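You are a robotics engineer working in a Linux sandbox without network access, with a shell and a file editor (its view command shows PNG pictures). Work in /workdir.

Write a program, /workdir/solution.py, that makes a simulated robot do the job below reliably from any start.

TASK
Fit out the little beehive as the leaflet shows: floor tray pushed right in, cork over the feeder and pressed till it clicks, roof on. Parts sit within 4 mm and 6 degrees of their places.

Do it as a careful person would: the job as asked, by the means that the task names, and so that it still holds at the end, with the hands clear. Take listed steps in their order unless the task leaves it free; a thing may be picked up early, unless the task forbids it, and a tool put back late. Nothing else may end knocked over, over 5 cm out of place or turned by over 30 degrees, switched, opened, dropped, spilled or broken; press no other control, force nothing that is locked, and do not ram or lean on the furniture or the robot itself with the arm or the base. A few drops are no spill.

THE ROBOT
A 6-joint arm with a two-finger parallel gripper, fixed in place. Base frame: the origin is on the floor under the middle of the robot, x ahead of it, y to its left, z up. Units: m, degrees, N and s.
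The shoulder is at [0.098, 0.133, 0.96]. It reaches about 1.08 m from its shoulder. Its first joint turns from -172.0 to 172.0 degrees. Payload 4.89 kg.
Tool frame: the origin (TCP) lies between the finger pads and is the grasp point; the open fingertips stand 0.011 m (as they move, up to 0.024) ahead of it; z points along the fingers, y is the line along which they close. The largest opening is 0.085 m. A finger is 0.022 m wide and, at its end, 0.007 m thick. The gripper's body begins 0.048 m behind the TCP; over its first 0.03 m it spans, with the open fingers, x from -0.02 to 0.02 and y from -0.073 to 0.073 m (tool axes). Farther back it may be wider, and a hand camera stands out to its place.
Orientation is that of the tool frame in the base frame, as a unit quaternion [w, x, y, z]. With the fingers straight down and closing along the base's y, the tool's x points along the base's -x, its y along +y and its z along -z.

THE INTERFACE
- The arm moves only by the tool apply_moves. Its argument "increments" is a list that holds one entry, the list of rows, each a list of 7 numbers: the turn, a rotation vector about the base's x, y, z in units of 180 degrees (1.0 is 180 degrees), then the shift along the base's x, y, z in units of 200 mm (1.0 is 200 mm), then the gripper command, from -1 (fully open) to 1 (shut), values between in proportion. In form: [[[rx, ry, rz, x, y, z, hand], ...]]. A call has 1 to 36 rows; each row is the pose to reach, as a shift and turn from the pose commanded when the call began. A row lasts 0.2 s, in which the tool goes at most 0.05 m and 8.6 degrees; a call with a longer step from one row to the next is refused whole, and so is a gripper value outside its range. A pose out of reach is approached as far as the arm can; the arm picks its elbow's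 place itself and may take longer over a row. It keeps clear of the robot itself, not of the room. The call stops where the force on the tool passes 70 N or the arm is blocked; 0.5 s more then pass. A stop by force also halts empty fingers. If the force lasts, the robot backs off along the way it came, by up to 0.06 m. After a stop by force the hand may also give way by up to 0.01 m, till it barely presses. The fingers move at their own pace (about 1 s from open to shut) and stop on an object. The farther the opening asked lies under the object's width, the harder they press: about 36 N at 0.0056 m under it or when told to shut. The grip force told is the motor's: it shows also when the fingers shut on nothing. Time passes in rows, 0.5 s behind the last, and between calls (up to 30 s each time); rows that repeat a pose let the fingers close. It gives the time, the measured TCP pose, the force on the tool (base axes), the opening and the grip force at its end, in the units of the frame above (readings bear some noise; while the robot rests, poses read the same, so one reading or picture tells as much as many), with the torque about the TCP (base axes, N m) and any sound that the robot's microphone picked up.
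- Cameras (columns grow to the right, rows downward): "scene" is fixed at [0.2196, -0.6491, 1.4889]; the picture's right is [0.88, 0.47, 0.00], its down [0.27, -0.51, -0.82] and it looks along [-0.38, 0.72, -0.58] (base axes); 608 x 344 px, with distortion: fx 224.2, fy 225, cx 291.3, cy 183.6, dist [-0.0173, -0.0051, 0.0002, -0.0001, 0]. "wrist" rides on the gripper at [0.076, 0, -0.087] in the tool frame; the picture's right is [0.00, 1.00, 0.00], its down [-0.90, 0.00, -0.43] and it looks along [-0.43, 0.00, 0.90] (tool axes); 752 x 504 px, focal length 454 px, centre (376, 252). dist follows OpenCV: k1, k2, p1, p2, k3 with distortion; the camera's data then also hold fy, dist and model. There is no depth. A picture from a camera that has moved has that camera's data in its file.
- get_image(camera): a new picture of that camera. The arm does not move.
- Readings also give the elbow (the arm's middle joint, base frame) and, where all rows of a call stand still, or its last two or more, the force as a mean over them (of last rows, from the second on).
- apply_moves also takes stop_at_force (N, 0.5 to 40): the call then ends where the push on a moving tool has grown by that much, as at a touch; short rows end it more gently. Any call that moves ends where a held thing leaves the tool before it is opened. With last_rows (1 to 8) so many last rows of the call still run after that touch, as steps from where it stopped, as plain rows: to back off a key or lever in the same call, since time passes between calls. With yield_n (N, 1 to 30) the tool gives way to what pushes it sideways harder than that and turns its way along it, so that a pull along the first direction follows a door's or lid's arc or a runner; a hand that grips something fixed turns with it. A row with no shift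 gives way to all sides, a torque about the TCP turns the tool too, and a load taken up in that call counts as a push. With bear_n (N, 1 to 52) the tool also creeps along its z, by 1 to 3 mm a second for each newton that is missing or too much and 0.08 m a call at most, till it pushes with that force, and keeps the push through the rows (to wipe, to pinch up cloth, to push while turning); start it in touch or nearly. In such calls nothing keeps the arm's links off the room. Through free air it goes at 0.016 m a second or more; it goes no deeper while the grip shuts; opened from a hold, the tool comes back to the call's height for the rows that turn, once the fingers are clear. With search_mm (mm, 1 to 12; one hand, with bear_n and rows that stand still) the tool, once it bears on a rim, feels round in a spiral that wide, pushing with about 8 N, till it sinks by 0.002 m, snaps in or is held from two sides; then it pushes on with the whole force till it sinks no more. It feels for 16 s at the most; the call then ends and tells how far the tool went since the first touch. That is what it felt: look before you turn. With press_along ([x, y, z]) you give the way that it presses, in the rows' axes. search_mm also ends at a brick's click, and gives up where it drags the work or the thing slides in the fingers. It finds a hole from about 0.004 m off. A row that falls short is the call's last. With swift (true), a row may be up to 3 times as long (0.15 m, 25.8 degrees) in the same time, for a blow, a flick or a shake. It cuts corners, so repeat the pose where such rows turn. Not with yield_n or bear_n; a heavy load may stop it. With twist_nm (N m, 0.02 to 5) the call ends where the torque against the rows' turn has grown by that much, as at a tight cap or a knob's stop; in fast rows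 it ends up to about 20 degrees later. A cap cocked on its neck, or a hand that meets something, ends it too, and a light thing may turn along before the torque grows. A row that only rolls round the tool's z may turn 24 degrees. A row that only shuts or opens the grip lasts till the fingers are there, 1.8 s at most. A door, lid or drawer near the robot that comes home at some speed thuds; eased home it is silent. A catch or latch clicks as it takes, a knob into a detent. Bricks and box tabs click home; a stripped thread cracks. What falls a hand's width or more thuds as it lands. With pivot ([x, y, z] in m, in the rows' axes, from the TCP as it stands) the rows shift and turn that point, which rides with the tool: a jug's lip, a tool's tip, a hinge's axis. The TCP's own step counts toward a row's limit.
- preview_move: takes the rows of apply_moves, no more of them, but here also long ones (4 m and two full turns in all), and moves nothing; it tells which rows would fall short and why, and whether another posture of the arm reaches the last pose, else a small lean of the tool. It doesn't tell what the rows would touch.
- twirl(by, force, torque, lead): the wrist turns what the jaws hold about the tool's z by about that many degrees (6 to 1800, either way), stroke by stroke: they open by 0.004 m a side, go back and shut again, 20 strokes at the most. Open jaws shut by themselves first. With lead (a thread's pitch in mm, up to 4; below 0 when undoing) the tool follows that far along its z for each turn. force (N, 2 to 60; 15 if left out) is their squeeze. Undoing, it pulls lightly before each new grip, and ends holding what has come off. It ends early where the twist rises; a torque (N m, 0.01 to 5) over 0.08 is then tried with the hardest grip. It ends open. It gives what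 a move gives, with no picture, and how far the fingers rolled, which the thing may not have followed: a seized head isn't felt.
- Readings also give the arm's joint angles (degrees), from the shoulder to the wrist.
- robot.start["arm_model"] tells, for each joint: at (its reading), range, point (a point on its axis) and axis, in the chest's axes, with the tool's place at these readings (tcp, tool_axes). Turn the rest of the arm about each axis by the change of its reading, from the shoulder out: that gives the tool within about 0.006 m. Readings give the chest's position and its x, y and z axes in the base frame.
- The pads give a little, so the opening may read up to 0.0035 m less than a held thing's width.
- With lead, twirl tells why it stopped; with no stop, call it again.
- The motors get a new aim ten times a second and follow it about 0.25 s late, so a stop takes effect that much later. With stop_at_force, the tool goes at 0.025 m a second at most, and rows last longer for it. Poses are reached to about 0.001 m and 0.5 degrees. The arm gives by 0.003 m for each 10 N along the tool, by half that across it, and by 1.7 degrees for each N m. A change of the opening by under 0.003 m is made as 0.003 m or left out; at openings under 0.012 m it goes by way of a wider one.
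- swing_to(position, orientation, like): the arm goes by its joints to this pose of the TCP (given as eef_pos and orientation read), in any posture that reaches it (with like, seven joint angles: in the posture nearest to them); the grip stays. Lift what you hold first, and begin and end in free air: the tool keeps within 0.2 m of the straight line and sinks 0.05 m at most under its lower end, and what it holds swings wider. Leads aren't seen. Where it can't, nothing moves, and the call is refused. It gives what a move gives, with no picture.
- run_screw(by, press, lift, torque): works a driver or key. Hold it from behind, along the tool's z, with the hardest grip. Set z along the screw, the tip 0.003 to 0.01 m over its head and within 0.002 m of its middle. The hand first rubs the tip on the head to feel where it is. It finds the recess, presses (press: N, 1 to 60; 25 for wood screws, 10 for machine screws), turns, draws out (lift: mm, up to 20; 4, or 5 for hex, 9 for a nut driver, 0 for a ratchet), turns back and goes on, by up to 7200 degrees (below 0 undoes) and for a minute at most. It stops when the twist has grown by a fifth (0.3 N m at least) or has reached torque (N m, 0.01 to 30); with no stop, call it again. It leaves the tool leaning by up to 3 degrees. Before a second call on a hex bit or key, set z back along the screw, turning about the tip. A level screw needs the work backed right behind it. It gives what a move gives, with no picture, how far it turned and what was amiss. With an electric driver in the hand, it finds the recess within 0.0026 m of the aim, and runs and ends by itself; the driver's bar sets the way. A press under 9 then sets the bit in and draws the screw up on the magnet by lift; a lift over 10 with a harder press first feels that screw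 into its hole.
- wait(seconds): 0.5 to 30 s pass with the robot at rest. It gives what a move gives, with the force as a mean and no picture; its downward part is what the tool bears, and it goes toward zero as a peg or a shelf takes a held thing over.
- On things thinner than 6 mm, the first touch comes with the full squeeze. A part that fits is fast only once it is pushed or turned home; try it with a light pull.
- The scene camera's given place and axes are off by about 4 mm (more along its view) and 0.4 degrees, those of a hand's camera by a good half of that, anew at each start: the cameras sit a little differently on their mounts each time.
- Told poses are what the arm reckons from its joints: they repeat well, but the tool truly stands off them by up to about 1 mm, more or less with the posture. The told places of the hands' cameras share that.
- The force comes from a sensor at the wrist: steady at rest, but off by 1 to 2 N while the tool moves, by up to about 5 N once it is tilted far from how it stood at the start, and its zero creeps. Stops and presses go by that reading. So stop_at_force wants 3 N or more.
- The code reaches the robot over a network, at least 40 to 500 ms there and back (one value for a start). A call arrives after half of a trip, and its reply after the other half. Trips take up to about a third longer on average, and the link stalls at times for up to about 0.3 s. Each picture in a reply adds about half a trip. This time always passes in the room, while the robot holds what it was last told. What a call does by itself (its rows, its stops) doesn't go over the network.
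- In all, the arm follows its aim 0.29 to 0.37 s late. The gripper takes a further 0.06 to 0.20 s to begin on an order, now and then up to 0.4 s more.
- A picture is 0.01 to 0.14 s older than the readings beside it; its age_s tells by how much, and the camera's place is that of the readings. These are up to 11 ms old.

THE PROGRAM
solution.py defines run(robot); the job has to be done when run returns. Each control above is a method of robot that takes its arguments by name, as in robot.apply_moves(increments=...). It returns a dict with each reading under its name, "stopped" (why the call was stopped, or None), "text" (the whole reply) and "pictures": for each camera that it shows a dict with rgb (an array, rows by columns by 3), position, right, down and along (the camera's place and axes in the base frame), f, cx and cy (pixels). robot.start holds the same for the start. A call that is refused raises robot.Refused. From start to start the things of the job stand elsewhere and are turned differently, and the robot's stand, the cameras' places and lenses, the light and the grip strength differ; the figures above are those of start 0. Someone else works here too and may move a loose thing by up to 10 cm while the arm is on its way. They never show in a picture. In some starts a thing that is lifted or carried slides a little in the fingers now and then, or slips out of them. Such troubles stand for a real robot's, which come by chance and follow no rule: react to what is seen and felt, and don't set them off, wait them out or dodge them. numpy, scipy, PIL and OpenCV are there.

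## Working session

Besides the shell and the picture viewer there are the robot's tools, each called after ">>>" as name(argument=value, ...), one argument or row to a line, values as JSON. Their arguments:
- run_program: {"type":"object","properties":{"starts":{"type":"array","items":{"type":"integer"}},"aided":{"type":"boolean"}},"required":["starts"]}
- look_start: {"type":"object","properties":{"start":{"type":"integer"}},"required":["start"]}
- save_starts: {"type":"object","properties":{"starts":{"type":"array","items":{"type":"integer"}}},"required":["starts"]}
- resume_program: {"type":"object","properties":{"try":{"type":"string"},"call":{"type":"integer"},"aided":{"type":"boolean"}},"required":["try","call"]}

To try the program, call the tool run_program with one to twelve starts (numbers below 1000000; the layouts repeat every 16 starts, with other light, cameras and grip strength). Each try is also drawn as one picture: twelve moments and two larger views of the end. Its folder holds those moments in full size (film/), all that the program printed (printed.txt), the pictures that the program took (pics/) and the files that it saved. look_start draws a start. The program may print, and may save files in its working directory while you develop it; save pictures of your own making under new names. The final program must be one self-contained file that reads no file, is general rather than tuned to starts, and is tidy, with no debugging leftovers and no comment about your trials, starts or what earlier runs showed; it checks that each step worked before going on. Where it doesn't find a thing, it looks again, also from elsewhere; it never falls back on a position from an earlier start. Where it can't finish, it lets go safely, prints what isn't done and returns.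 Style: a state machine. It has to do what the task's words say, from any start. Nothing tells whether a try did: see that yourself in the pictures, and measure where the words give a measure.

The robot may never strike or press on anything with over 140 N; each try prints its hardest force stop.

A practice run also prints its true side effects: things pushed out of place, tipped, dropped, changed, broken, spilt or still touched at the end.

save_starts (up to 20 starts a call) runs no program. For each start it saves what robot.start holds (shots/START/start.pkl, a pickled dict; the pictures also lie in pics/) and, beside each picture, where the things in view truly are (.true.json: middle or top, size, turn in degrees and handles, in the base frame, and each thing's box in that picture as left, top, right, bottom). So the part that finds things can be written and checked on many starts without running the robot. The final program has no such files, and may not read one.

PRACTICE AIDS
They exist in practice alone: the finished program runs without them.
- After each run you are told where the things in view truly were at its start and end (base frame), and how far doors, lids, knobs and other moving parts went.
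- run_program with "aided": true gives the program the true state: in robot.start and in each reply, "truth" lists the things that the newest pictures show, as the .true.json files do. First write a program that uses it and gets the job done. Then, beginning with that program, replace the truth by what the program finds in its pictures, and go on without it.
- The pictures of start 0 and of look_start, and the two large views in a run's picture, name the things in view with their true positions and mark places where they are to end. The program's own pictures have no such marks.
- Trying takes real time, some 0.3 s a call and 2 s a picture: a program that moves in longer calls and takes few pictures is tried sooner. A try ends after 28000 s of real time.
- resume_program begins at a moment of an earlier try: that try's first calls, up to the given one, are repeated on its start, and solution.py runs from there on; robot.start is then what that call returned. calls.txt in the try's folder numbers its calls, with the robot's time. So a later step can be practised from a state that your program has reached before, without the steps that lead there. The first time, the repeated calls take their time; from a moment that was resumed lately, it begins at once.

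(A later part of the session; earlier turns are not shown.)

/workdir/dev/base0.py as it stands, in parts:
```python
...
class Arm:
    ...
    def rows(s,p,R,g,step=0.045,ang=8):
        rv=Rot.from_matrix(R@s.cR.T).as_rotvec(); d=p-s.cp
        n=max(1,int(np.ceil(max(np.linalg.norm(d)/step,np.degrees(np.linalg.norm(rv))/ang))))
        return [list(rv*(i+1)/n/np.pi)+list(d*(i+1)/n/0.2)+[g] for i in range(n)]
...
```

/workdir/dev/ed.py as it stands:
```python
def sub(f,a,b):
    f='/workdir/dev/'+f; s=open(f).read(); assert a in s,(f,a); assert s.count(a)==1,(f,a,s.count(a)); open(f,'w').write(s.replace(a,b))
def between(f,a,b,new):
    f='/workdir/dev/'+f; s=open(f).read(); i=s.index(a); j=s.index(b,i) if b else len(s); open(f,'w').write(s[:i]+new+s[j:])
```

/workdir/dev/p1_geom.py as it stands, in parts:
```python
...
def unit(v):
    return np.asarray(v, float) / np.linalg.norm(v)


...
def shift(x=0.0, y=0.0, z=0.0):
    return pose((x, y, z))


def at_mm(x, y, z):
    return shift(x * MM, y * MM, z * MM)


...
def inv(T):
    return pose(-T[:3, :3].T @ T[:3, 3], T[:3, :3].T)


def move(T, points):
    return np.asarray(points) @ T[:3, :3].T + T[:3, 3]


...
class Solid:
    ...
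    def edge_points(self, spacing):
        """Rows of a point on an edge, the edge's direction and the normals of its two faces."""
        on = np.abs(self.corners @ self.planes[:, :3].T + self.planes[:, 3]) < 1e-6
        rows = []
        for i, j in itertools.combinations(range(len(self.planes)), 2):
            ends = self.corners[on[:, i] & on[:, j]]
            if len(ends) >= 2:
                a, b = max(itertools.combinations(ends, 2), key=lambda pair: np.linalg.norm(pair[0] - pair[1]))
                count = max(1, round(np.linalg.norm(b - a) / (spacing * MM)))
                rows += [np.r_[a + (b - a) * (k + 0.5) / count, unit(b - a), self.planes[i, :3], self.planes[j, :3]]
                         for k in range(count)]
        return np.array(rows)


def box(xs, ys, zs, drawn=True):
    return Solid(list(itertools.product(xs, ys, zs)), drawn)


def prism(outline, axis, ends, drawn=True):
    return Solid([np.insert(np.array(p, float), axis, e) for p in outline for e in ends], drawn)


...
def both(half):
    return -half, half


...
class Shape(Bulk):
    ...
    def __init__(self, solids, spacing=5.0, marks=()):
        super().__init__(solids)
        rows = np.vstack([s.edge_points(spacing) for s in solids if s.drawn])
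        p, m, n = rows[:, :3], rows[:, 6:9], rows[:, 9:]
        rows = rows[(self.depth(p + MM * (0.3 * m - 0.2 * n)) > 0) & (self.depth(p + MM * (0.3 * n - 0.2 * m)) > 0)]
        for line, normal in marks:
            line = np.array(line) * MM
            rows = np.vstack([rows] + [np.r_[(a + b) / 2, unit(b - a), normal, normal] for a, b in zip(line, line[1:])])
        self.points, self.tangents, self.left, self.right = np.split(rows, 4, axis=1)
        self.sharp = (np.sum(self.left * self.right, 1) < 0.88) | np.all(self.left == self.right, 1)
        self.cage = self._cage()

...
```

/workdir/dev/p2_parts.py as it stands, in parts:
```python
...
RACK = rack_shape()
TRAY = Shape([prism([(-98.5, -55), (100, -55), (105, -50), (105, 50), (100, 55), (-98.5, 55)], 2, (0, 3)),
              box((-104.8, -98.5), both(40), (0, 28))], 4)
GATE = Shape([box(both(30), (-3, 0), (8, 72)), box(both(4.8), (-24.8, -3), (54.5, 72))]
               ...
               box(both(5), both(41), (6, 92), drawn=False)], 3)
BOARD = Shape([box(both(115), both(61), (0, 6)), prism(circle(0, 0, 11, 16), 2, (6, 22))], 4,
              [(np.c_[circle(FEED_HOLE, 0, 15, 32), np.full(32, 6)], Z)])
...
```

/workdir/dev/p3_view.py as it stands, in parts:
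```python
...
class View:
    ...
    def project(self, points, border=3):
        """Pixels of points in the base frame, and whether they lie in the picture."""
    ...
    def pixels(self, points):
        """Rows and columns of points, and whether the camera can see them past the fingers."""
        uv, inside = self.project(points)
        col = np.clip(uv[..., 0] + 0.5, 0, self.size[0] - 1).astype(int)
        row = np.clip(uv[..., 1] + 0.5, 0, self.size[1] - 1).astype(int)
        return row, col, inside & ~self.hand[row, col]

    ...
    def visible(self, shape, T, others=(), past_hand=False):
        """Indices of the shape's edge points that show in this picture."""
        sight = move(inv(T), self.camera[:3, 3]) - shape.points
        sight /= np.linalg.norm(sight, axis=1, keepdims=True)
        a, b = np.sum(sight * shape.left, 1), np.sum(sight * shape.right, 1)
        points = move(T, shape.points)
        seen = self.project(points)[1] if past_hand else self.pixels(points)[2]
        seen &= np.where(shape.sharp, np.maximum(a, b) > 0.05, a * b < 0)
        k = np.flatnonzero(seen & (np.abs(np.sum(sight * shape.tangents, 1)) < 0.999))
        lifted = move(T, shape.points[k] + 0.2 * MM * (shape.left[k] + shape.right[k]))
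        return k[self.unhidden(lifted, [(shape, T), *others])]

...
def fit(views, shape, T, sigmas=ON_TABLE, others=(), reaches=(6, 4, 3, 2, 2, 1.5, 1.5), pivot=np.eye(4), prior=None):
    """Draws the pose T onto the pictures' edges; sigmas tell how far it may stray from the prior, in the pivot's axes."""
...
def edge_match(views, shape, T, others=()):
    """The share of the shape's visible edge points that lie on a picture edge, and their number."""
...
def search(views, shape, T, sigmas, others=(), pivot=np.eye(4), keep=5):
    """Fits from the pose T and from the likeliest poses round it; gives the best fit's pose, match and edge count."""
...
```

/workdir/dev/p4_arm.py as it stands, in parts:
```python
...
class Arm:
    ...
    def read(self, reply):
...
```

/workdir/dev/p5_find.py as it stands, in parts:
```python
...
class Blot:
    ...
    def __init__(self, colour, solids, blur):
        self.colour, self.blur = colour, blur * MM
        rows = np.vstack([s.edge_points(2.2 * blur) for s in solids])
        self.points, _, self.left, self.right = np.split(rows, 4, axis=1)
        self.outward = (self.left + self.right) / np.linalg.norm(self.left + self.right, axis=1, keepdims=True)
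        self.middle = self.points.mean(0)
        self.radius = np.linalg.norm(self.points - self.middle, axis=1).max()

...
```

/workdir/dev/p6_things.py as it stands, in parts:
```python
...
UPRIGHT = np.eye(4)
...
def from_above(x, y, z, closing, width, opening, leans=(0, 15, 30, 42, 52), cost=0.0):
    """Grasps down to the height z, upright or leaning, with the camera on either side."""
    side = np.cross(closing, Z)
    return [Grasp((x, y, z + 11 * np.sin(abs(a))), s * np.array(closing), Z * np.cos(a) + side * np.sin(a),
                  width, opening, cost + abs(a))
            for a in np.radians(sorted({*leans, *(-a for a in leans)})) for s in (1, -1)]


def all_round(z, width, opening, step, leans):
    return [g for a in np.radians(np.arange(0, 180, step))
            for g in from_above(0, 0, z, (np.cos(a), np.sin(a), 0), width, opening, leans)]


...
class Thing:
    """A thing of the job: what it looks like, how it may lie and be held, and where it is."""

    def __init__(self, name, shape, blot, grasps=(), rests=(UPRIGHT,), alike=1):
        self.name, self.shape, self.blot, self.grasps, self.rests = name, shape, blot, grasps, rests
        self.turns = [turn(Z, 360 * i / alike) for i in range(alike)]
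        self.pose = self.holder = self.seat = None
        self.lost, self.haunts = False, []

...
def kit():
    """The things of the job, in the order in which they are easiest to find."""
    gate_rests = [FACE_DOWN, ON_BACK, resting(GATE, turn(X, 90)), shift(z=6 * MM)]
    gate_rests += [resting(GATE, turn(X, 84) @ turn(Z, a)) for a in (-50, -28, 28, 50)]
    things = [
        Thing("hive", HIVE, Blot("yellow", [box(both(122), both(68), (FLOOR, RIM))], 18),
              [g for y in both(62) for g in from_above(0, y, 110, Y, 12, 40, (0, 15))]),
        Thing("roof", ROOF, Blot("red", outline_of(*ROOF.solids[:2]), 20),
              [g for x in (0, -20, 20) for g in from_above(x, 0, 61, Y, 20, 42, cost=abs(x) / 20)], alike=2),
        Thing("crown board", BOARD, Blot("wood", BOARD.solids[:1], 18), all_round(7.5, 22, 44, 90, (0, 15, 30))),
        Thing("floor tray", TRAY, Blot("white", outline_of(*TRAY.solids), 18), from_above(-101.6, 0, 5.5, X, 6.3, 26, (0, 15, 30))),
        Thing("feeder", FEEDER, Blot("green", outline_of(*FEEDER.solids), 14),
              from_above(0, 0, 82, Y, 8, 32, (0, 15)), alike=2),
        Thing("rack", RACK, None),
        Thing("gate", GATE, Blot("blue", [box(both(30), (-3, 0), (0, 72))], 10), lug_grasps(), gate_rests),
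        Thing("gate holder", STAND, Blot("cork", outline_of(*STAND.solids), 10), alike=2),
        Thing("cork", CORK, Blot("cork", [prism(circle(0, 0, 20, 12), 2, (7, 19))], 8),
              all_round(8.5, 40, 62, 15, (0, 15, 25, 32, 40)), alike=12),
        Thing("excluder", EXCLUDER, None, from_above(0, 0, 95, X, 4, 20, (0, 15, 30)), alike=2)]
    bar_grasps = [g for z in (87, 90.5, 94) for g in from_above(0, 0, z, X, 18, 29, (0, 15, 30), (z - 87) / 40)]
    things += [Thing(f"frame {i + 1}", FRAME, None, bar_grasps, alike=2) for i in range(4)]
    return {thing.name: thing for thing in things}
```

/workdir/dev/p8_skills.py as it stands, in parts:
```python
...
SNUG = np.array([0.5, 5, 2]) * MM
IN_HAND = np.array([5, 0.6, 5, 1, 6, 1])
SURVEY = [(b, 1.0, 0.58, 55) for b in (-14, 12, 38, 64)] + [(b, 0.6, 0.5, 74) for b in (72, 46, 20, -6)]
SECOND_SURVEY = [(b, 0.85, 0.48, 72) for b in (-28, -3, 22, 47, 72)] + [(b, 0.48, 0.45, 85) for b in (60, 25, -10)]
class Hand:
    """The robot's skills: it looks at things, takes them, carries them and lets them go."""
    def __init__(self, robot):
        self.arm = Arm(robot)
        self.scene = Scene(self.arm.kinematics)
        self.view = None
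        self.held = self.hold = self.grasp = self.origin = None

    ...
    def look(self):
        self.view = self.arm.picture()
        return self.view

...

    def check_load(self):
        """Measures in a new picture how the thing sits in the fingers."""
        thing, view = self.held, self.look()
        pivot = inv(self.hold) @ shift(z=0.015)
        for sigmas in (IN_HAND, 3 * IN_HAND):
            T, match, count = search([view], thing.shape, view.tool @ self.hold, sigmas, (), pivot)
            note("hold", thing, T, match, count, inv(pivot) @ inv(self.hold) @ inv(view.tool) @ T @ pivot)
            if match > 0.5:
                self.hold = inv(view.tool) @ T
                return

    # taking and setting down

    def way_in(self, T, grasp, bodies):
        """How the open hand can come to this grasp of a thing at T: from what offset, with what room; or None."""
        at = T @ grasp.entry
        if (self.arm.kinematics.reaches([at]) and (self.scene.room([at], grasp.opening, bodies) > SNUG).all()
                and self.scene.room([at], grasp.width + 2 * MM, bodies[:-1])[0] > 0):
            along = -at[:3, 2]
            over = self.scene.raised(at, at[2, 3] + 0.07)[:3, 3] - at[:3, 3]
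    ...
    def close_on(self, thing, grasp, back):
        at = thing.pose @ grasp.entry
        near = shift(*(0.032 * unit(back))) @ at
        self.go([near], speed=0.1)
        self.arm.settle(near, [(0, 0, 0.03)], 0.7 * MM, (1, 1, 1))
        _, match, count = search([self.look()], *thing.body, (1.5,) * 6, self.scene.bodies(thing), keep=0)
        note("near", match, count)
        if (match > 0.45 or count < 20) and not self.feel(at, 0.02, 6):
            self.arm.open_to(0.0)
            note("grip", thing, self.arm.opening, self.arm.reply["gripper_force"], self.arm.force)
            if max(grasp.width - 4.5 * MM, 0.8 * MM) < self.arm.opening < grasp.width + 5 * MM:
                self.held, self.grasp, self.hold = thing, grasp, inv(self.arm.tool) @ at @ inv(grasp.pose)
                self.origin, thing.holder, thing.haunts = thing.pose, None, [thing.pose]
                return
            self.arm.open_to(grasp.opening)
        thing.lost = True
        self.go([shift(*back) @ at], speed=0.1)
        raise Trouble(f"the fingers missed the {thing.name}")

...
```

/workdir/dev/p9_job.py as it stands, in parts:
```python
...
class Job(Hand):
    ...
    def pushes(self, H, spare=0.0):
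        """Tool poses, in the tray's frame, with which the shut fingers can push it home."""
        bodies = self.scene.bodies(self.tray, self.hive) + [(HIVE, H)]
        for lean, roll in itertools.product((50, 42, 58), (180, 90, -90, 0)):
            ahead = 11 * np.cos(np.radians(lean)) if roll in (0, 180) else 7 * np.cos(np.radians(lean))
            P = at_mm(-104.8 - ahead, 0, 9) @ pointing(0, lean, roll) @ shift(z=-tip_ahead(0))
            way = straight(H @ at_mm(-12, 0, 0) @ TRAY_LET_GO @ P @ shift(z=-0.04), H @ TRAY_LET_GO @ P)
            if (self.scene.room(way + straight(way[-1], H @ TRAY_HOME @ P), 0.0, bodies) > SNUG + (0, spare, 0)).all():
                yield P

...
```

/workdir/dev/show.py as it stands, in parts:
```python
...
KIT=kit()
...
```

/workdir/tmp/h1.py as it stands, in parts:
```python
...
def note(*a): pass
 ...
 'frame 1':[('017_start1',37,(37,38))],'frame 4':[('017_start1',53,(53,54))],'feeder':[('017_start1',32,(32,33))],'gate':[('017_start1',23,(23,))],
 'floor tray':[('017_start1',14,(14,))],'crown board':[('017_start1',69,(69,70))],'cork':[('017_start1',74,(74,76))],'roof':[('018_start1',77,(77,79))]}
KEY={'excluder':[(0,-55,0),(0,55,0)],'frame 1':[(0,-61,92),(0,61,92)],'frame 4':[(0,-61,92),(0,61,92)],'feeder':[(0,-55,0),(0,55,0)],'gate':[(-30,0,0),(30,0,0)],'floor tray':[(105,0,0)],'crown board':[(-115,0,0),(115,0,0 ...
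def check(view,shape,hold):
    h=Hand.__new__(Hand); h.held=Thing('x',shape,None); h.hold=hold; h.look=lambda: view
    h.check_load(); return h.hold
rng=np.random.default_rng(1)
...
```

```bash
cd /workdir; export OMP_NUM_THREADS=1; python3 - <<'E'
exec(open('/workdir/dev/ed.py').read())
sub('p1_geom.py','''        """Rows of a point on an edge, the edge's direction and the normals of its two faces."""''','''        """Rows of a point on an edge, the edge's direction, and the normals and the widths of its two faces."""''')
sub('p1_geom.py','''                rows += [np.r_[a + (b - a) * (k + 0.5) / count, unit(b - a), self.planes[i, :3], self.planes[j, :3]]
                         for k in range(count)]''','''                widths = [np.linalg.norm(np.cross(self.corners[on[:, n]] - a, unit(b - a)), axis=1).max() for n in (i, j)]
                faces = np.r_[self.planes[i, :3], self.planes[j, :3], widths]
                rows += [np.r_[a + (b - a) * (k + 0.5) / count, unit(b - a), faces] for k in range(count)]''')
sub('p1_geom.py','rows[:, 6:9], rows[:, 9:]','rows[:, 6:9], rows[:, 9:12]')
sub('p1_geom.py','unit(b - a), normal, normal] for a, b','unit(b - a), normal, normal, 1, 1] for a, b')
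sub('p1_geom.py','self.points, self.tangents, self.left, self.right = np.split(rows, 4, axis=1)','self.points, self.tangents, self.left, self.right, self.widths = np.split(rows, (3, 6, 9, 12), axis=1)')
sub('p5_find.py','self.points, _, self.left, self.right = np.split(rows, 4, axis=1)','self.points, _, self.left, self.right = np.split(rows[:, :12], 4, axis=1)')
between('p3_view.py','''        sight /= np.linalg.norm(sight, axis=1, keepdims=True)''','''        k = np.flatnonzero(seen &''','''        distance = np.linalg.norm(sight, axis=1)
        sight /= distance[:, None]
        a, b = np.sum(sight * shape.left, 1), np.sum(sight * shape.right, 1)
        narrower = np.minimum(a * shape.widths[:, 0], b * shape.widths[:, 1]) * self.f[0] / distance
        points = move(T, shape.points)
        seen = self.project(points)[1] if past_hand else self.pixels(points)[2]
        seen &= (a * b < 0) | shape.sharp & (np.minimum(a, b) > 0.05) & (narrower > 2.5)
''')
sub('p2_parts.py','''prism([(-98.5, -55), (100, -55), (105, -50), (105, 50), (100, 55), (-98.5, 55)], 2, (0, 3)),
              box((-104.8, -98.5), both(40), (0, 28))]''','''prism([(-98, -55), (100, -55), (105, -50), (105, 50), (100, 55), (-98, 55)], 2, (0, 3)),
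              box((-105, -98), both(40), (0, 27.5))]''')
sub('p2_parts.py','2, (6, 22))]','2, (6, 21))]')
sub('p6_things.py','from_above(-101.6, 0, 5.5, X, 6.3, 26,','from_above(-101.5, 0, 5.5, X, 7, 26,')
sub('p9_job.py','at_mm(-104.8 - ahead','at_mm(-105 - ahead')
sub('p6_things.py','''rests=(UPRIGHT,), alike=1):
        self.name, self.shape, self.blot, self.grasps, self.rests = name, shape, blot, grasps, rests
''','''rests=(UPRIGHT,), alike=1, rolls=1.0):
        self.name, self.shape, self.blot, self.grasps, self.rests = name, shape, blot, grasps, rests
        self.play = np.array([5, 0.6, 5, 1, 6, rolls])
''')
sub('p6_things.py','all_round(7.5, 22, 44, 90, (0, 15, 30))),','all_round(7.5, 22, 44, 90, (0, 15, 30)), rolls=6),')
sub('p8_skills.py','IN_HAND = np.array([5, 0.6, 5, 1, 6, 1])\n','FIRM = (0.3, 0.3, 0.3, 0.2, 0.2, 0.2)\n')
between('p8_skills.py','    def check_load(self):','    # taking and setting down','''    def check_load(self):
        """Measures in a new picture how the thing sits in the fingers; it has slid only if the picture says so clearly."""
        thing, view = self.held, self.look()
        pivot = inv(self.hold) @ shift(z=0.015)
        best = fit([view], thing.shape, view.tool @ self.taken, FIRM, (), (4, 3, 3, 2, 2, 1.5), pivot)
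        score, count = edge_match([view], thing.shape, best)
        note("hold", thing, best, score, count, inv(pivot) @ inv(self.taken) @ inv(view.tool) @ best @ pivot)
        for scale, start in ((1, self.hold), (1, inv(self.grasp.pose)), (2.5, self.hold), (2.5, None), (5, self.hold), (1, None)):
            T, match, count = search([view], thing.shape, best if start is None else view.tool @ start, scale * thing.play, (), pivot)
            if match > score + 0.05 and count > 20:
                note("slid", thing, match, count, inv(pivot) @ inv(self.taken) @ inv(view.tool) @ T @ pivot)
                best, score, self.taken = T, match, inv(view.tool) @ T
            if score > 0.7:
                break
        self.hold = inv(view.tool) @ best

''')
sub('p8_skills.py','''self.held, self.grasp, self.hold = thing, grasp, inv(self.arm.tool) @ at @ inv(grasp.pose)
''','''self.held, self.grasp, self.hold = thing, grasp, inv(self.arm.tool) @ thing.pose
                self.taken = self.hold
''')
sub('p8_skills.py','self.held = self.hold = self.grasp = self.origin = None','self.held = self.hold = self.taken = self.grasp = self.origin = None')
s=open('/workdir/tmp/h1.py').read()
s=s.replace("""def check(view,shape,hold):
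    h=Hand.__new__(Hand); h.held=Thing('x',shape,None); h.hold=hold; h.look=lambda: view
""","""def check(view,shape,hold):
    h=Hand.__new__(Hand); h.held=KIT[name]; h.hold=h.taken=hold; h.look=lambda: view; h.grasp=copy.copy(h.held.grasps[0]); h.grasp.pose=inv(hold)
""").replace("'floor tray':[('017_start1',14,(14,))]","'floor tray':[('017_start1',14,(14,)),('020_start10',16,(16,18,20)),('020_start4',16,(16,))]")
open('/workdir/tmp/h1.py','w').write(s)
E
python3 tmp/h1.py; python3 dev/planefit.py "floor tray" "crown board"
```

```text
excluder     still [0.2 0.5 0.8 0.3 0.8 0.1 0.5 0.2] | slid: median 0.5, >1.5: 1 of 24, max 1.8 0.10s
frame 1      still [0.9 0.9] | slid: median 0.9, >1.5: 2 of 24, max 8.0 0.12s
frame 4      still [0.8 0.8] | slid: median 0.9, >1.5: 1 of 24, max 2.4 0.08s
feeder       still [0.2 0.3] | slid: median 0.5, >1.5: 0 of 24, max 1.0 0.17s
gate         still [0.3] | slid: median 0.3, >1.5: 0 of 24, max 0.8 0.09s
floor tray   still [0.6 0.9 1.1 0.2 0.5] | slid: median 0.6, >1.5: 2 of 22, max 1.5 0.07s
crown board  still [0.6 0.7] | slid: median 0.7, >1.5: 0 of 24, max 0.8 0.15s
cork         still [0.8 0.2] | slid: median 0.3, >1.5: 0 of 24, max 1.0 0.05s
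roof         still [0.2 0.2] | slid: median 2.3, >1.5: 15 of 24, max 5.3 0.09s
floor tray 9 match 0.63->0.80 x=-98.0>-97.7; x=-105.0>-105.0; y=-40.0>-40.0; y=-55.0>-54.8; z=3.0>3.4; y=40.0>40.0; y=55.0>54.8; x=-98.0>-98.0 | slanted [] mean 0.00
crown board 8 match 0.68->0.87 x=-115.0>-114.4; y=-61.0>-60.7; z=6.0>6.4; z=21.0>20.5; y=61.0>60.8; x=115.0>115.1 | slanted [((-0.98, -0.2, 0.0), -0.4), ((-0.98, 0.2, 0.0), -0.3), ((-0.83, -0.56, 0.0), -0.2), ((-0.83, 0.56, 0.0), -0.1), ((-0.56, -0.83, 0.0), -0.1)] mean 0.04
```

```bash
cd /workdir; ls; ls dev; wc -l dev/p*.py
```

```text
__pycache__
dev
pics
runs
shots
solution.py
start0
tmp
base0.py
build.sh
dbg.py
dimfit.py
e1.py
e2.py
e3.py
e4.py
ed.py
lay.py
ld.py
lg.sh
p1_geom.py
p2_parts.py
p3_view.py
p4_arm.py
p5_find.py
p6_things.py
p7_scene.py
p8_skills.py
p9_job.py
planefit.py
show.py
tools.py
u.py
  199 dev/p1_geom.py
  121 dev/p2_parts.py
  240 dev/p3_view.py
  161 dev/p4_arm.py
   99 dev/p5_find.py
  112 dev/p6_things.py
  151 dev/p7_scene.py
  265 dev/p8_skills.py
  400 dev/p9_job.py
   44 dev/planefit.py
 1792 total
```

```bash
cd /workdir; cat dev/p1_geom.py dev/p2_parts.py
```

```text
"""Fits out the little beehive as its leaflet shows.

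The hand camera finds each part by fitting its solid model to the edges in the pictures. A state machine then takes
the leaflet's steps in order; each one plans a grasp and a way, looks at the part in the hand, sets it in with force
stops, and checks the outcome by sight before the next begins.
"""
import copy
import functools
import itertools

import cv2
import numpy as np
from scipy.spatial import ConvexHull
from scipy.spatial.transform import Rotation

MM = 0.001
TABLE = 0.74
X, Y, Z = np.eye(3)


# ---------------------------------------------------------------- poses

def unit(v):
    return np.asarray(v, float) / np.linalg.norm(v)


def pose(p=(0, 0, 0), R=None):
    T = np.eye(4)
    T[:3, 3] = p
    if R is not None:
        T[:3, :3] = R
    return T


def shift(x=0.0, y=0.0, z=0.0):
    return pose((x, y, z))


def at_mm(x, y, z):
    return shift(x * MM, y * MM, z * MM)


def turn(axis, degrees):
    return pose(R=cv2.Rodrigues(unit(axis) * np.radians(degrees))[0])


def planar(x, y, yaw, z=TABLE):
    c, s = np.cos(np.radians(yaw)), np.sin(np.radians(yaw))
    return np.array([[c, -s, 0, x], [s, c, 0, y], [0, 0, 1, z], [0, 0, 0, 1.0]])


def planars(places):
    """A stack of poses on the table, from rows of x, y and yaw."""
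    poses = np.tile(shift(z=TABLE), (len(places), 1, 1))
    c, s = np.cos(np.radians(places[:, 2])), np.sin(np.radians(places[:, 2]))
    poses[:, 0, 0], poses[:, 0, 1], poses[:, 1, 0], poses[:, 1, 1], poses[:, :2, 3] = c, -s, s, c, places[:, :2]
    return poses


def twist(v):
    """The pose of a shift (first three) and a rotation vector (last three)."""
    return pose(v[:3], cv2.Rodrigues(np.array(v[3:], float))[0])


def inv(T):
    return pose(-T[:3, :3].T @ T[:3, 3], T[:3, :3].T)


def move(T, points):
    return np.asarray(points) @ T[:3, :3].T + T[:3, 3]


def rotvec(R):
    return Rotation.from_matrix(R[:3, :3]).as_rotvec()


def resting(shape, T):
    """The pose T, raised or lowered until the shape stands on the level zero."""
    return shift(z=-move(T, shape.corners)[:, 2].min()) @ T


def yaw_of(T):
    return np.degrees(np.arctan2(T[1, 0], T[0, 0]))


def levelled(T):
    """The nearest pose that stands flat on the table."""
    return planar(T[0, 3], T[1, 3], yaw_of(T))


def tilt_of(T):
    return np.degrees(np.arccos(np.clip(T[2, 2], -1, 1)))


def wrap(degrees):
    return (degrees + 180.0) % 360.0 - 180.0


def apart(A, B):
    """Distance and angle between two poses."""
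    cos = (np.trace(A[:3, :3].T @ B[:3, :3]) - 1) / 2
    return np.linalg.norm(A[:3, 3] - B[:3, 3]), np.degrees(np.arccos(np.clip(cos, -1, 1)))


def blend(A, B, t):
    R = cv2.Rodrigues(rotvec(B[:3, :3] @ A[:3, :3].T) * t)[0] @ A[:3, :3]
    return pose(A[:3, 3] + (B[:3, 3] - A[:3, 3]) * t, R)


# ---------------------------------------------------------------- shapes

class Solid:
    """A convex piece of a thing, given by its corners in mm."""

    def __init__(self, corners, drawn=True):
        self.corners, self.drawn = np.array(corners, float) * MM, drawn
        self.planes = np.unique(np.round(ConvexHull(self.corners).equations, 7) + 0.0, axis=0)

    def edge_points(self, spacing):
        """Rows of a point on an edge, the edge's direction, and the normals and the widths of its two faces."""
        on = np.abs(self.corners @ self.planes[:, :3].T + self.planes[:, 3]) < 1e-6
        rows = []
        for i, j in itertools.combinations(range(len(self.planes)), 2):
            ends = self.corners[on[:, i] & on[:, j]]
            if len(ends) >= 2:
                a, b = max(itertools.combinations(ends, 2), key=lambda pair: np.linalg.norm(pair[0] - pair[1]))
                count = max(1, round(np.linalg.norm(b - a) / (spacing * MM)))
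                widths = [np.linalg.norm(np.cross(self.corners[on[:, n]] - a, unit(b - a)), axis=1).max() for n in (i, j)]
                faces = np.r_[self.planes[i, :3], self.planes[j, :3], widths]
                rows += [np.r_[a + (b - a) * (k + 0.5) / count, unit(b - a), faces] for k in range(count)]
        return np.array(rows)


def box(xs, ys, zs, drawn=True):
    return Solid(list(itertools.product(xs, ys, zs)), drawn)


def prism(outline, axis, ends, drawn=True):
    return Solid([np.insert(np.array(p, float), axis, e) for p in outline for e in ends], drawn)


def circle(x, y, radius, n=20):
    a = np.arange(n) * 2 * np.pi / n
    return np.stack([x + radius * np.cos(a), y + radius * np.sin(a)], 1)


def both(half):
    return -half, half


class Bulk:
    """The room that a thing made of solids takes up."""

    def __init__(self, solids):
        self.solids = solids
        self.corners = np.vstack([s.corners for s in solids])
        self.low, self.high = self.corners.min(0), self.corners.max(0)
        self.middle = (self.low + self.high) / 2
        self.radius = np.linalg.norm(self.corners - self.middle, axis=1).max()
        self.planes = np.vstack([s.planes for s in solids])
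        self.first = np.cumsum([0] + [len(s.planes) for s in solids[:-1]])

    def depth(self, points):
        """About how far the points lie outside; below zero inside."""
        d = points @ self.planes[:, :3].T + self.planes[:, 3]
        return np.maximum.reduceat(d, self.first, axis=1).min(1)

    def hides(self, points, eye):
        """Whether the thing stands between each point and the eye."""
        d0 = points @ self.planes[:, :3].T + self.planes[:, 3]
        rate = self.planes[:, :3] @ eye + self.planes[:, 3] - d0
        rate[np.abs(rate) < 1e-12] = 1e-12
        t = -d0 / rate
        enter = np.maximum.reduceat(np.where(rate < 0, t, 0.0), self.first, axis=1)
        leave = np.minimum.reduceat(np.where(rate > 0, t, 1.0), self.first, axis=1)
        return (np.maximum(enter, 0) < np.minimum(leave, 1)).any(1)


class Shape(Bulk):
    """A thing's bulk, with points along its outer edges and along marks (lines and their normals) drawn on it."""

    def __init__(self, solids, spacing=5.0, marks=()):
        super().__init__(solids)
        rows = np.vstack([s.edge_points(spacing) for s in solids if s.drawn])
        p, m, n = rows[:, :3], rows[:, 6:9], rows[:, 9:12]
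        rows = rows[(self.depth(p + MM * (0.3 * m - 0.2 * n)) > 0) & (self.depth(p + MM * (0.3 * n - 0.2 * m)) > 0)]
        for line, normal in marks:
            line = np.array(line) * MM
            rows = np.vstack([rows] + [np.r_[(a + b) / 2, unit(b - a), normal, normal, 1, 1] for a, b in zip(line, line[1:])])
        self.points, self.tangents, self.left, self.right, self.widths = np.split(rows, (3, 6, 9, 12), axis=1)
        self.sharp = (np.sum(self.left * self.right, 1) < 0.88) | np.all(self.left == self.right, 1)
        self.cage = self._cage()

    def _cage(self):
        """Points that stand for the shape in tests of room: along its outer edges and over its underside."""
        xs, ys = (np.linspace(a, b, 2 + int((b - a) / 0.02)) for a, b in zip(self.low[:2], self.high[:2]))
        under = np.array([(x, y, self.low[2]) for x in xs for y in ys])
        edges = Solid(self.corners / MM).edge_points(16)[:, :3]
        return np.vstack([p[self.depth(p) < 0.5 * MM] for p in (edges, under)] + [self.corners[ConvexHull(self.corners).vertices]])


# ---------------------------------------------------------------- the parts (mm, origin under the middle)

FRAME_SLOTS = (-89, -53, -17, 19)
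GROOVE, FEEDER_BAY, ENTRANCE, FEED_HOLE = 45.0, 80.9, -53.2, 81.0
RACK_SLOTS, RACK_SHEET = (-85, -43, -1, 41), 85
RIM, LEDGE, FLOOR, BOARD_REST = 146, 129, 26, 140


def hive_shape():
    solids = [box(both(122), both(68), (0, 8)), box(both(122), both(68), (18, FLOOR)),
              box((-105, 122), both(56), (8, 18), drawn=False),
              box((ENTRANCE - 50, ENTRANCE + 50), (-98, -68), (20, FLOOR))]
    for s in (-1, 1):
        solids += [box(both(122), (56 * s, 68 * s), (8, 18)),
                   box(both(122), (62 * s, 68 * s), (FLOOR, RIM)),
                   box((116 * s, 122 * s), both(62), (FLOOR, RIM)),
                   box(both(116), (56 * s, 62 * s), (FLOOR, LEDGE), drawn=False),
                   box((110 * s, 116 * s), both(62), (FLOOR, BOARD_REST), drawn=False),
                   box((ENTRANCE + 30.8 * s, ENTRANCE + 36 * s), (-73, -68), (FLOOR, 66)),
                   box((ENTRANCE + 26 * s, ENTRANCE + 36 * s), (-76, -73), (FLOOR, 66))]
        for x in FRAME_SLOTS[:3]:
            solids.append(box((x + 11.5, x + 24.5), (56 * s, 62 * s), (LEDGE, 139.5)))
        solids += [box(xs, (56 * s, 62 * s), (LEDGE, 139.5)) for xs in ((-107.7, -100.5), (30.5, 40), (44.3, 107.7))]
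    marks = [(np.insert(circle(56.5, 77.5, r), 1, -68, axis=1), -Y) for r in (24, 11.3)]
    for normal, ends in ((-Y, [(-122, -68), (122, -68)]), (Y, [(-122, 68), (122, 68)]),
                         (-X, [(-122, -68), (-122, 68)]), (X, [(122, -68), (122, 68)])):
        marks.append((np.c_[np.linspace(*ends, 24), np.full(24, FLOOR)], normal))
    return Shape(solids, 5, marks)


def rack_shape():
    blocks = ((-107.5, -95), (-75, -53), (-33, -11), (9, 31), (51, 81.5), (88.5, 107.5))
    return Shape([box(both(107.5), both(55), (0, 8))] + [box(b, both(55), (8, 28)) for b in blocks], 6)


HIVE = hive_shape()
RACK = rack_shape()
TRAY = Shape([prism([(-98, -55), (100, -55), (105, -50), (105, 50), (100, 55), (-98, 55)], 2, (0, 3)),
              box((-105, -98), both(40), (0, 27.5))], 4)
GATE = Shape([box(both(30), (-3, 0), (8, 72)), box(both(4.8), (-24.8, -3), (54.5, 72))]
             + [box(xs, (-3, 0), (0, 8)) for xs in ((-30, -18.2), (-12, -8.3), both(1.8), (8.3, 12), (18.2, 30))], 2.5)
EXCLUDER = Shape([box(both(2), both(55.5), (97, 111)), box(both(2), both(49.5), (0, 6)),
                  box(both(2), (-55.5, -49.5), (0, 97)), box(both(2), (49.5, 55.5), (0, 97))], 3,
                 [(np.linspace((-0.8, y, z), (0.8, y, z), 6), np.sign(y) * Y) for y in both(55.5) for z in (0, 111)])
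FEEDER = Shape([box((24.5 * s, 27.5 * s), both(54.5), (0, 104)) for s in (-1, 1)]
               + [box(both(24.5), (51.5 * s, 54.5 * s), (0, 104)) for s in (-1, 1)]
               + [box(both(24.5), both(4), (3, 104)), box(both(24.5), both(51.5), (0, 3), drawn=False)], 4)
FRAME = Shape([box(both(9), both(61), (92, 100)), box(both(8), both(41), (0, 6)),
               box(both(8), (-47, -41), (0, 92)), box(both(8), (41, 47), (0, 92)),
               box(both(5), both(41), (6, 92), drawn=False)], 3)
BOARD = Shape([box(both(115), both(61), (0, 6)), prism(circle(0, 0, 11, 16), 2, (6, 21))], 4,
              [(np.c_[circle(FEED_HOLE, 0, 15, 32), np.full(32, 6)], Z)])
CORK = Shape([prism(circle(0, 0, 20, 32), 2, (7, 19)), prism(circle(0, 0, 14), 2, (0, 7), drawn=False)], 3)
ROOF = Shape([prism([(-88, 30), (-86.5, 25), (86.5, 25), (88, 30), (0, 62)], 0, both(138)),
              box(both(138), both(9.7), (50, 76)), box(both(130), both(76), (0, 25), drawn=False)], 5)
STAND = Shape([box((2.5 * s, 25 * s), both(32), (0, 26)) for s in (-1, 1)]
              + [box(both(2.5), both(32), (0, 6), drawn=False)], 4)


# ---------------------------------------------------------------- the hand

WIDEST = 0.085
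CAMERA = pose((0.076, 0, -0.087), np.array([[0, 1, 0], [-0.9035, 0, -0.4286], [-0.4286, 0, 0.9035]]).T)


def tip_ahead(opening):
    """How far the fingertips stand ahead of the TCP."""
    return 0.011 + np.sqrt(0.0575 ** 2 - (opening / 2 - 0.0055) ** 2) - 0.044


def outer_link(opening):
    """The two ends (y, z in mm) of a finger's outer link."""
    y = opening / 2 / MM
    return np.array([(y + 25.7, tip_ahead(opening) / MM - 51), (55.3 + 0.16 * y, -63.5 - 0.56 * y)])


def finger_outlines(opening):
    """Corners of convex pieces that cover the fingers, in the tool frame."""
    y, z = opening / 2 / MM, tip_ahead(opening) / MM
    pad = [(y + d, z + e) for d, e in ((0, 0), (7, -2), (0, -38), (13, -9), (13, -38))]
    link = [(y + d, z + e) for d, e in ((2, -38), (14, -38), (30, -50), (30, -62), (2, -62))]
    inner = [(y + 2, z - 46), (y + 14, z - 46), (6, -75), (25, -75)]
    outer = np.vstack([circle(*end, 6.5, 8) for end in outer_link(opening)])
    return [np.array([(x, s * a, e) for x in both(half) for a, e in outline]) * MM
            for s in (-1, 1) for half, outline in ((11, pad), (13, link), (19, inner), (12, outer))]


def pad_shape(opening):
    """The edges of the finger pads, in the tool frame."""
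    y, z = opening / 2 / MM, tip_ahead(opening) / MM
    lines = []
    for s in (-1, 1):
        lines += [((11, s * (y + 1.15), z - 36), (11, s * (y + 1.15), z - 7), X),
                  ((11, s * (y + 6.45), z - 36), (11, s * (y + 6.45), z - 7), X),
                  ((11, s * (y + 2), z - 37.45), (11, s * (y + 6), z - 37.45), X),
                  ((-11, s * y, z - 33), (-11, s * y, z - 7), -s * Y),
                  ((-5, s * y, z), (5, s * y, z), -s * Y)]
    marks = [(np.linspace(a, b, 2 + int(np.linalg.norm(np.subtract(a, b)) / 1.2)), n) for a, b, n in lines]
    return Shape([box(both(1), both(1), (-60, -58))], 5, marks)


def hand_spheres(opening):
    """Spheres (x, y, z, radius) that fill the hand and its camera, in the tool frame; the fingers' come first."""
    y, z = opening / 2 / MM, tip_ahead(opening) / MM
    rows = []
    for s in (-1, 1):
        rows += [(x, s * (y + 3.7), z - d, 3.7) for x in both(7.5) for d in (3.5, 10, 17, 25, 33)]
        rows += [(x, s * (y + out), z - d, r) for x in both(3.5)
                 for out, d, r in ((3.7, 3.5, 3.7), (9.5, 10, 3.8), (8.8, 17, 6), (10, 25, 7.5), (12, 33, 8.5))]
    for s in (-1, 1):
        rows += [(x, s * (y + 10), z - 44, 8) for x in (-11, 0, 11)]
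        rows += [(x, s * a, e, 8) for x in (-5, 5) for a, e in np.linspace(*outer_link(opening), 4)]
        rows += [(0, s * (y / 2 + 8), -64, 19), (0, s * 26, -90, 24)]
    rows += [(0, 0, -68, 20), (0, 0, -95, 33), (0, 0, -125, 39), (0, 0, -160, 42), (0, 0, -195, 42), (0, 0, -260, 43),
             (82, 0, -100, 33), (48, 0, -120, 20)]
    return np.array(rows) * MM


FINGER_SPHERES = 40
```

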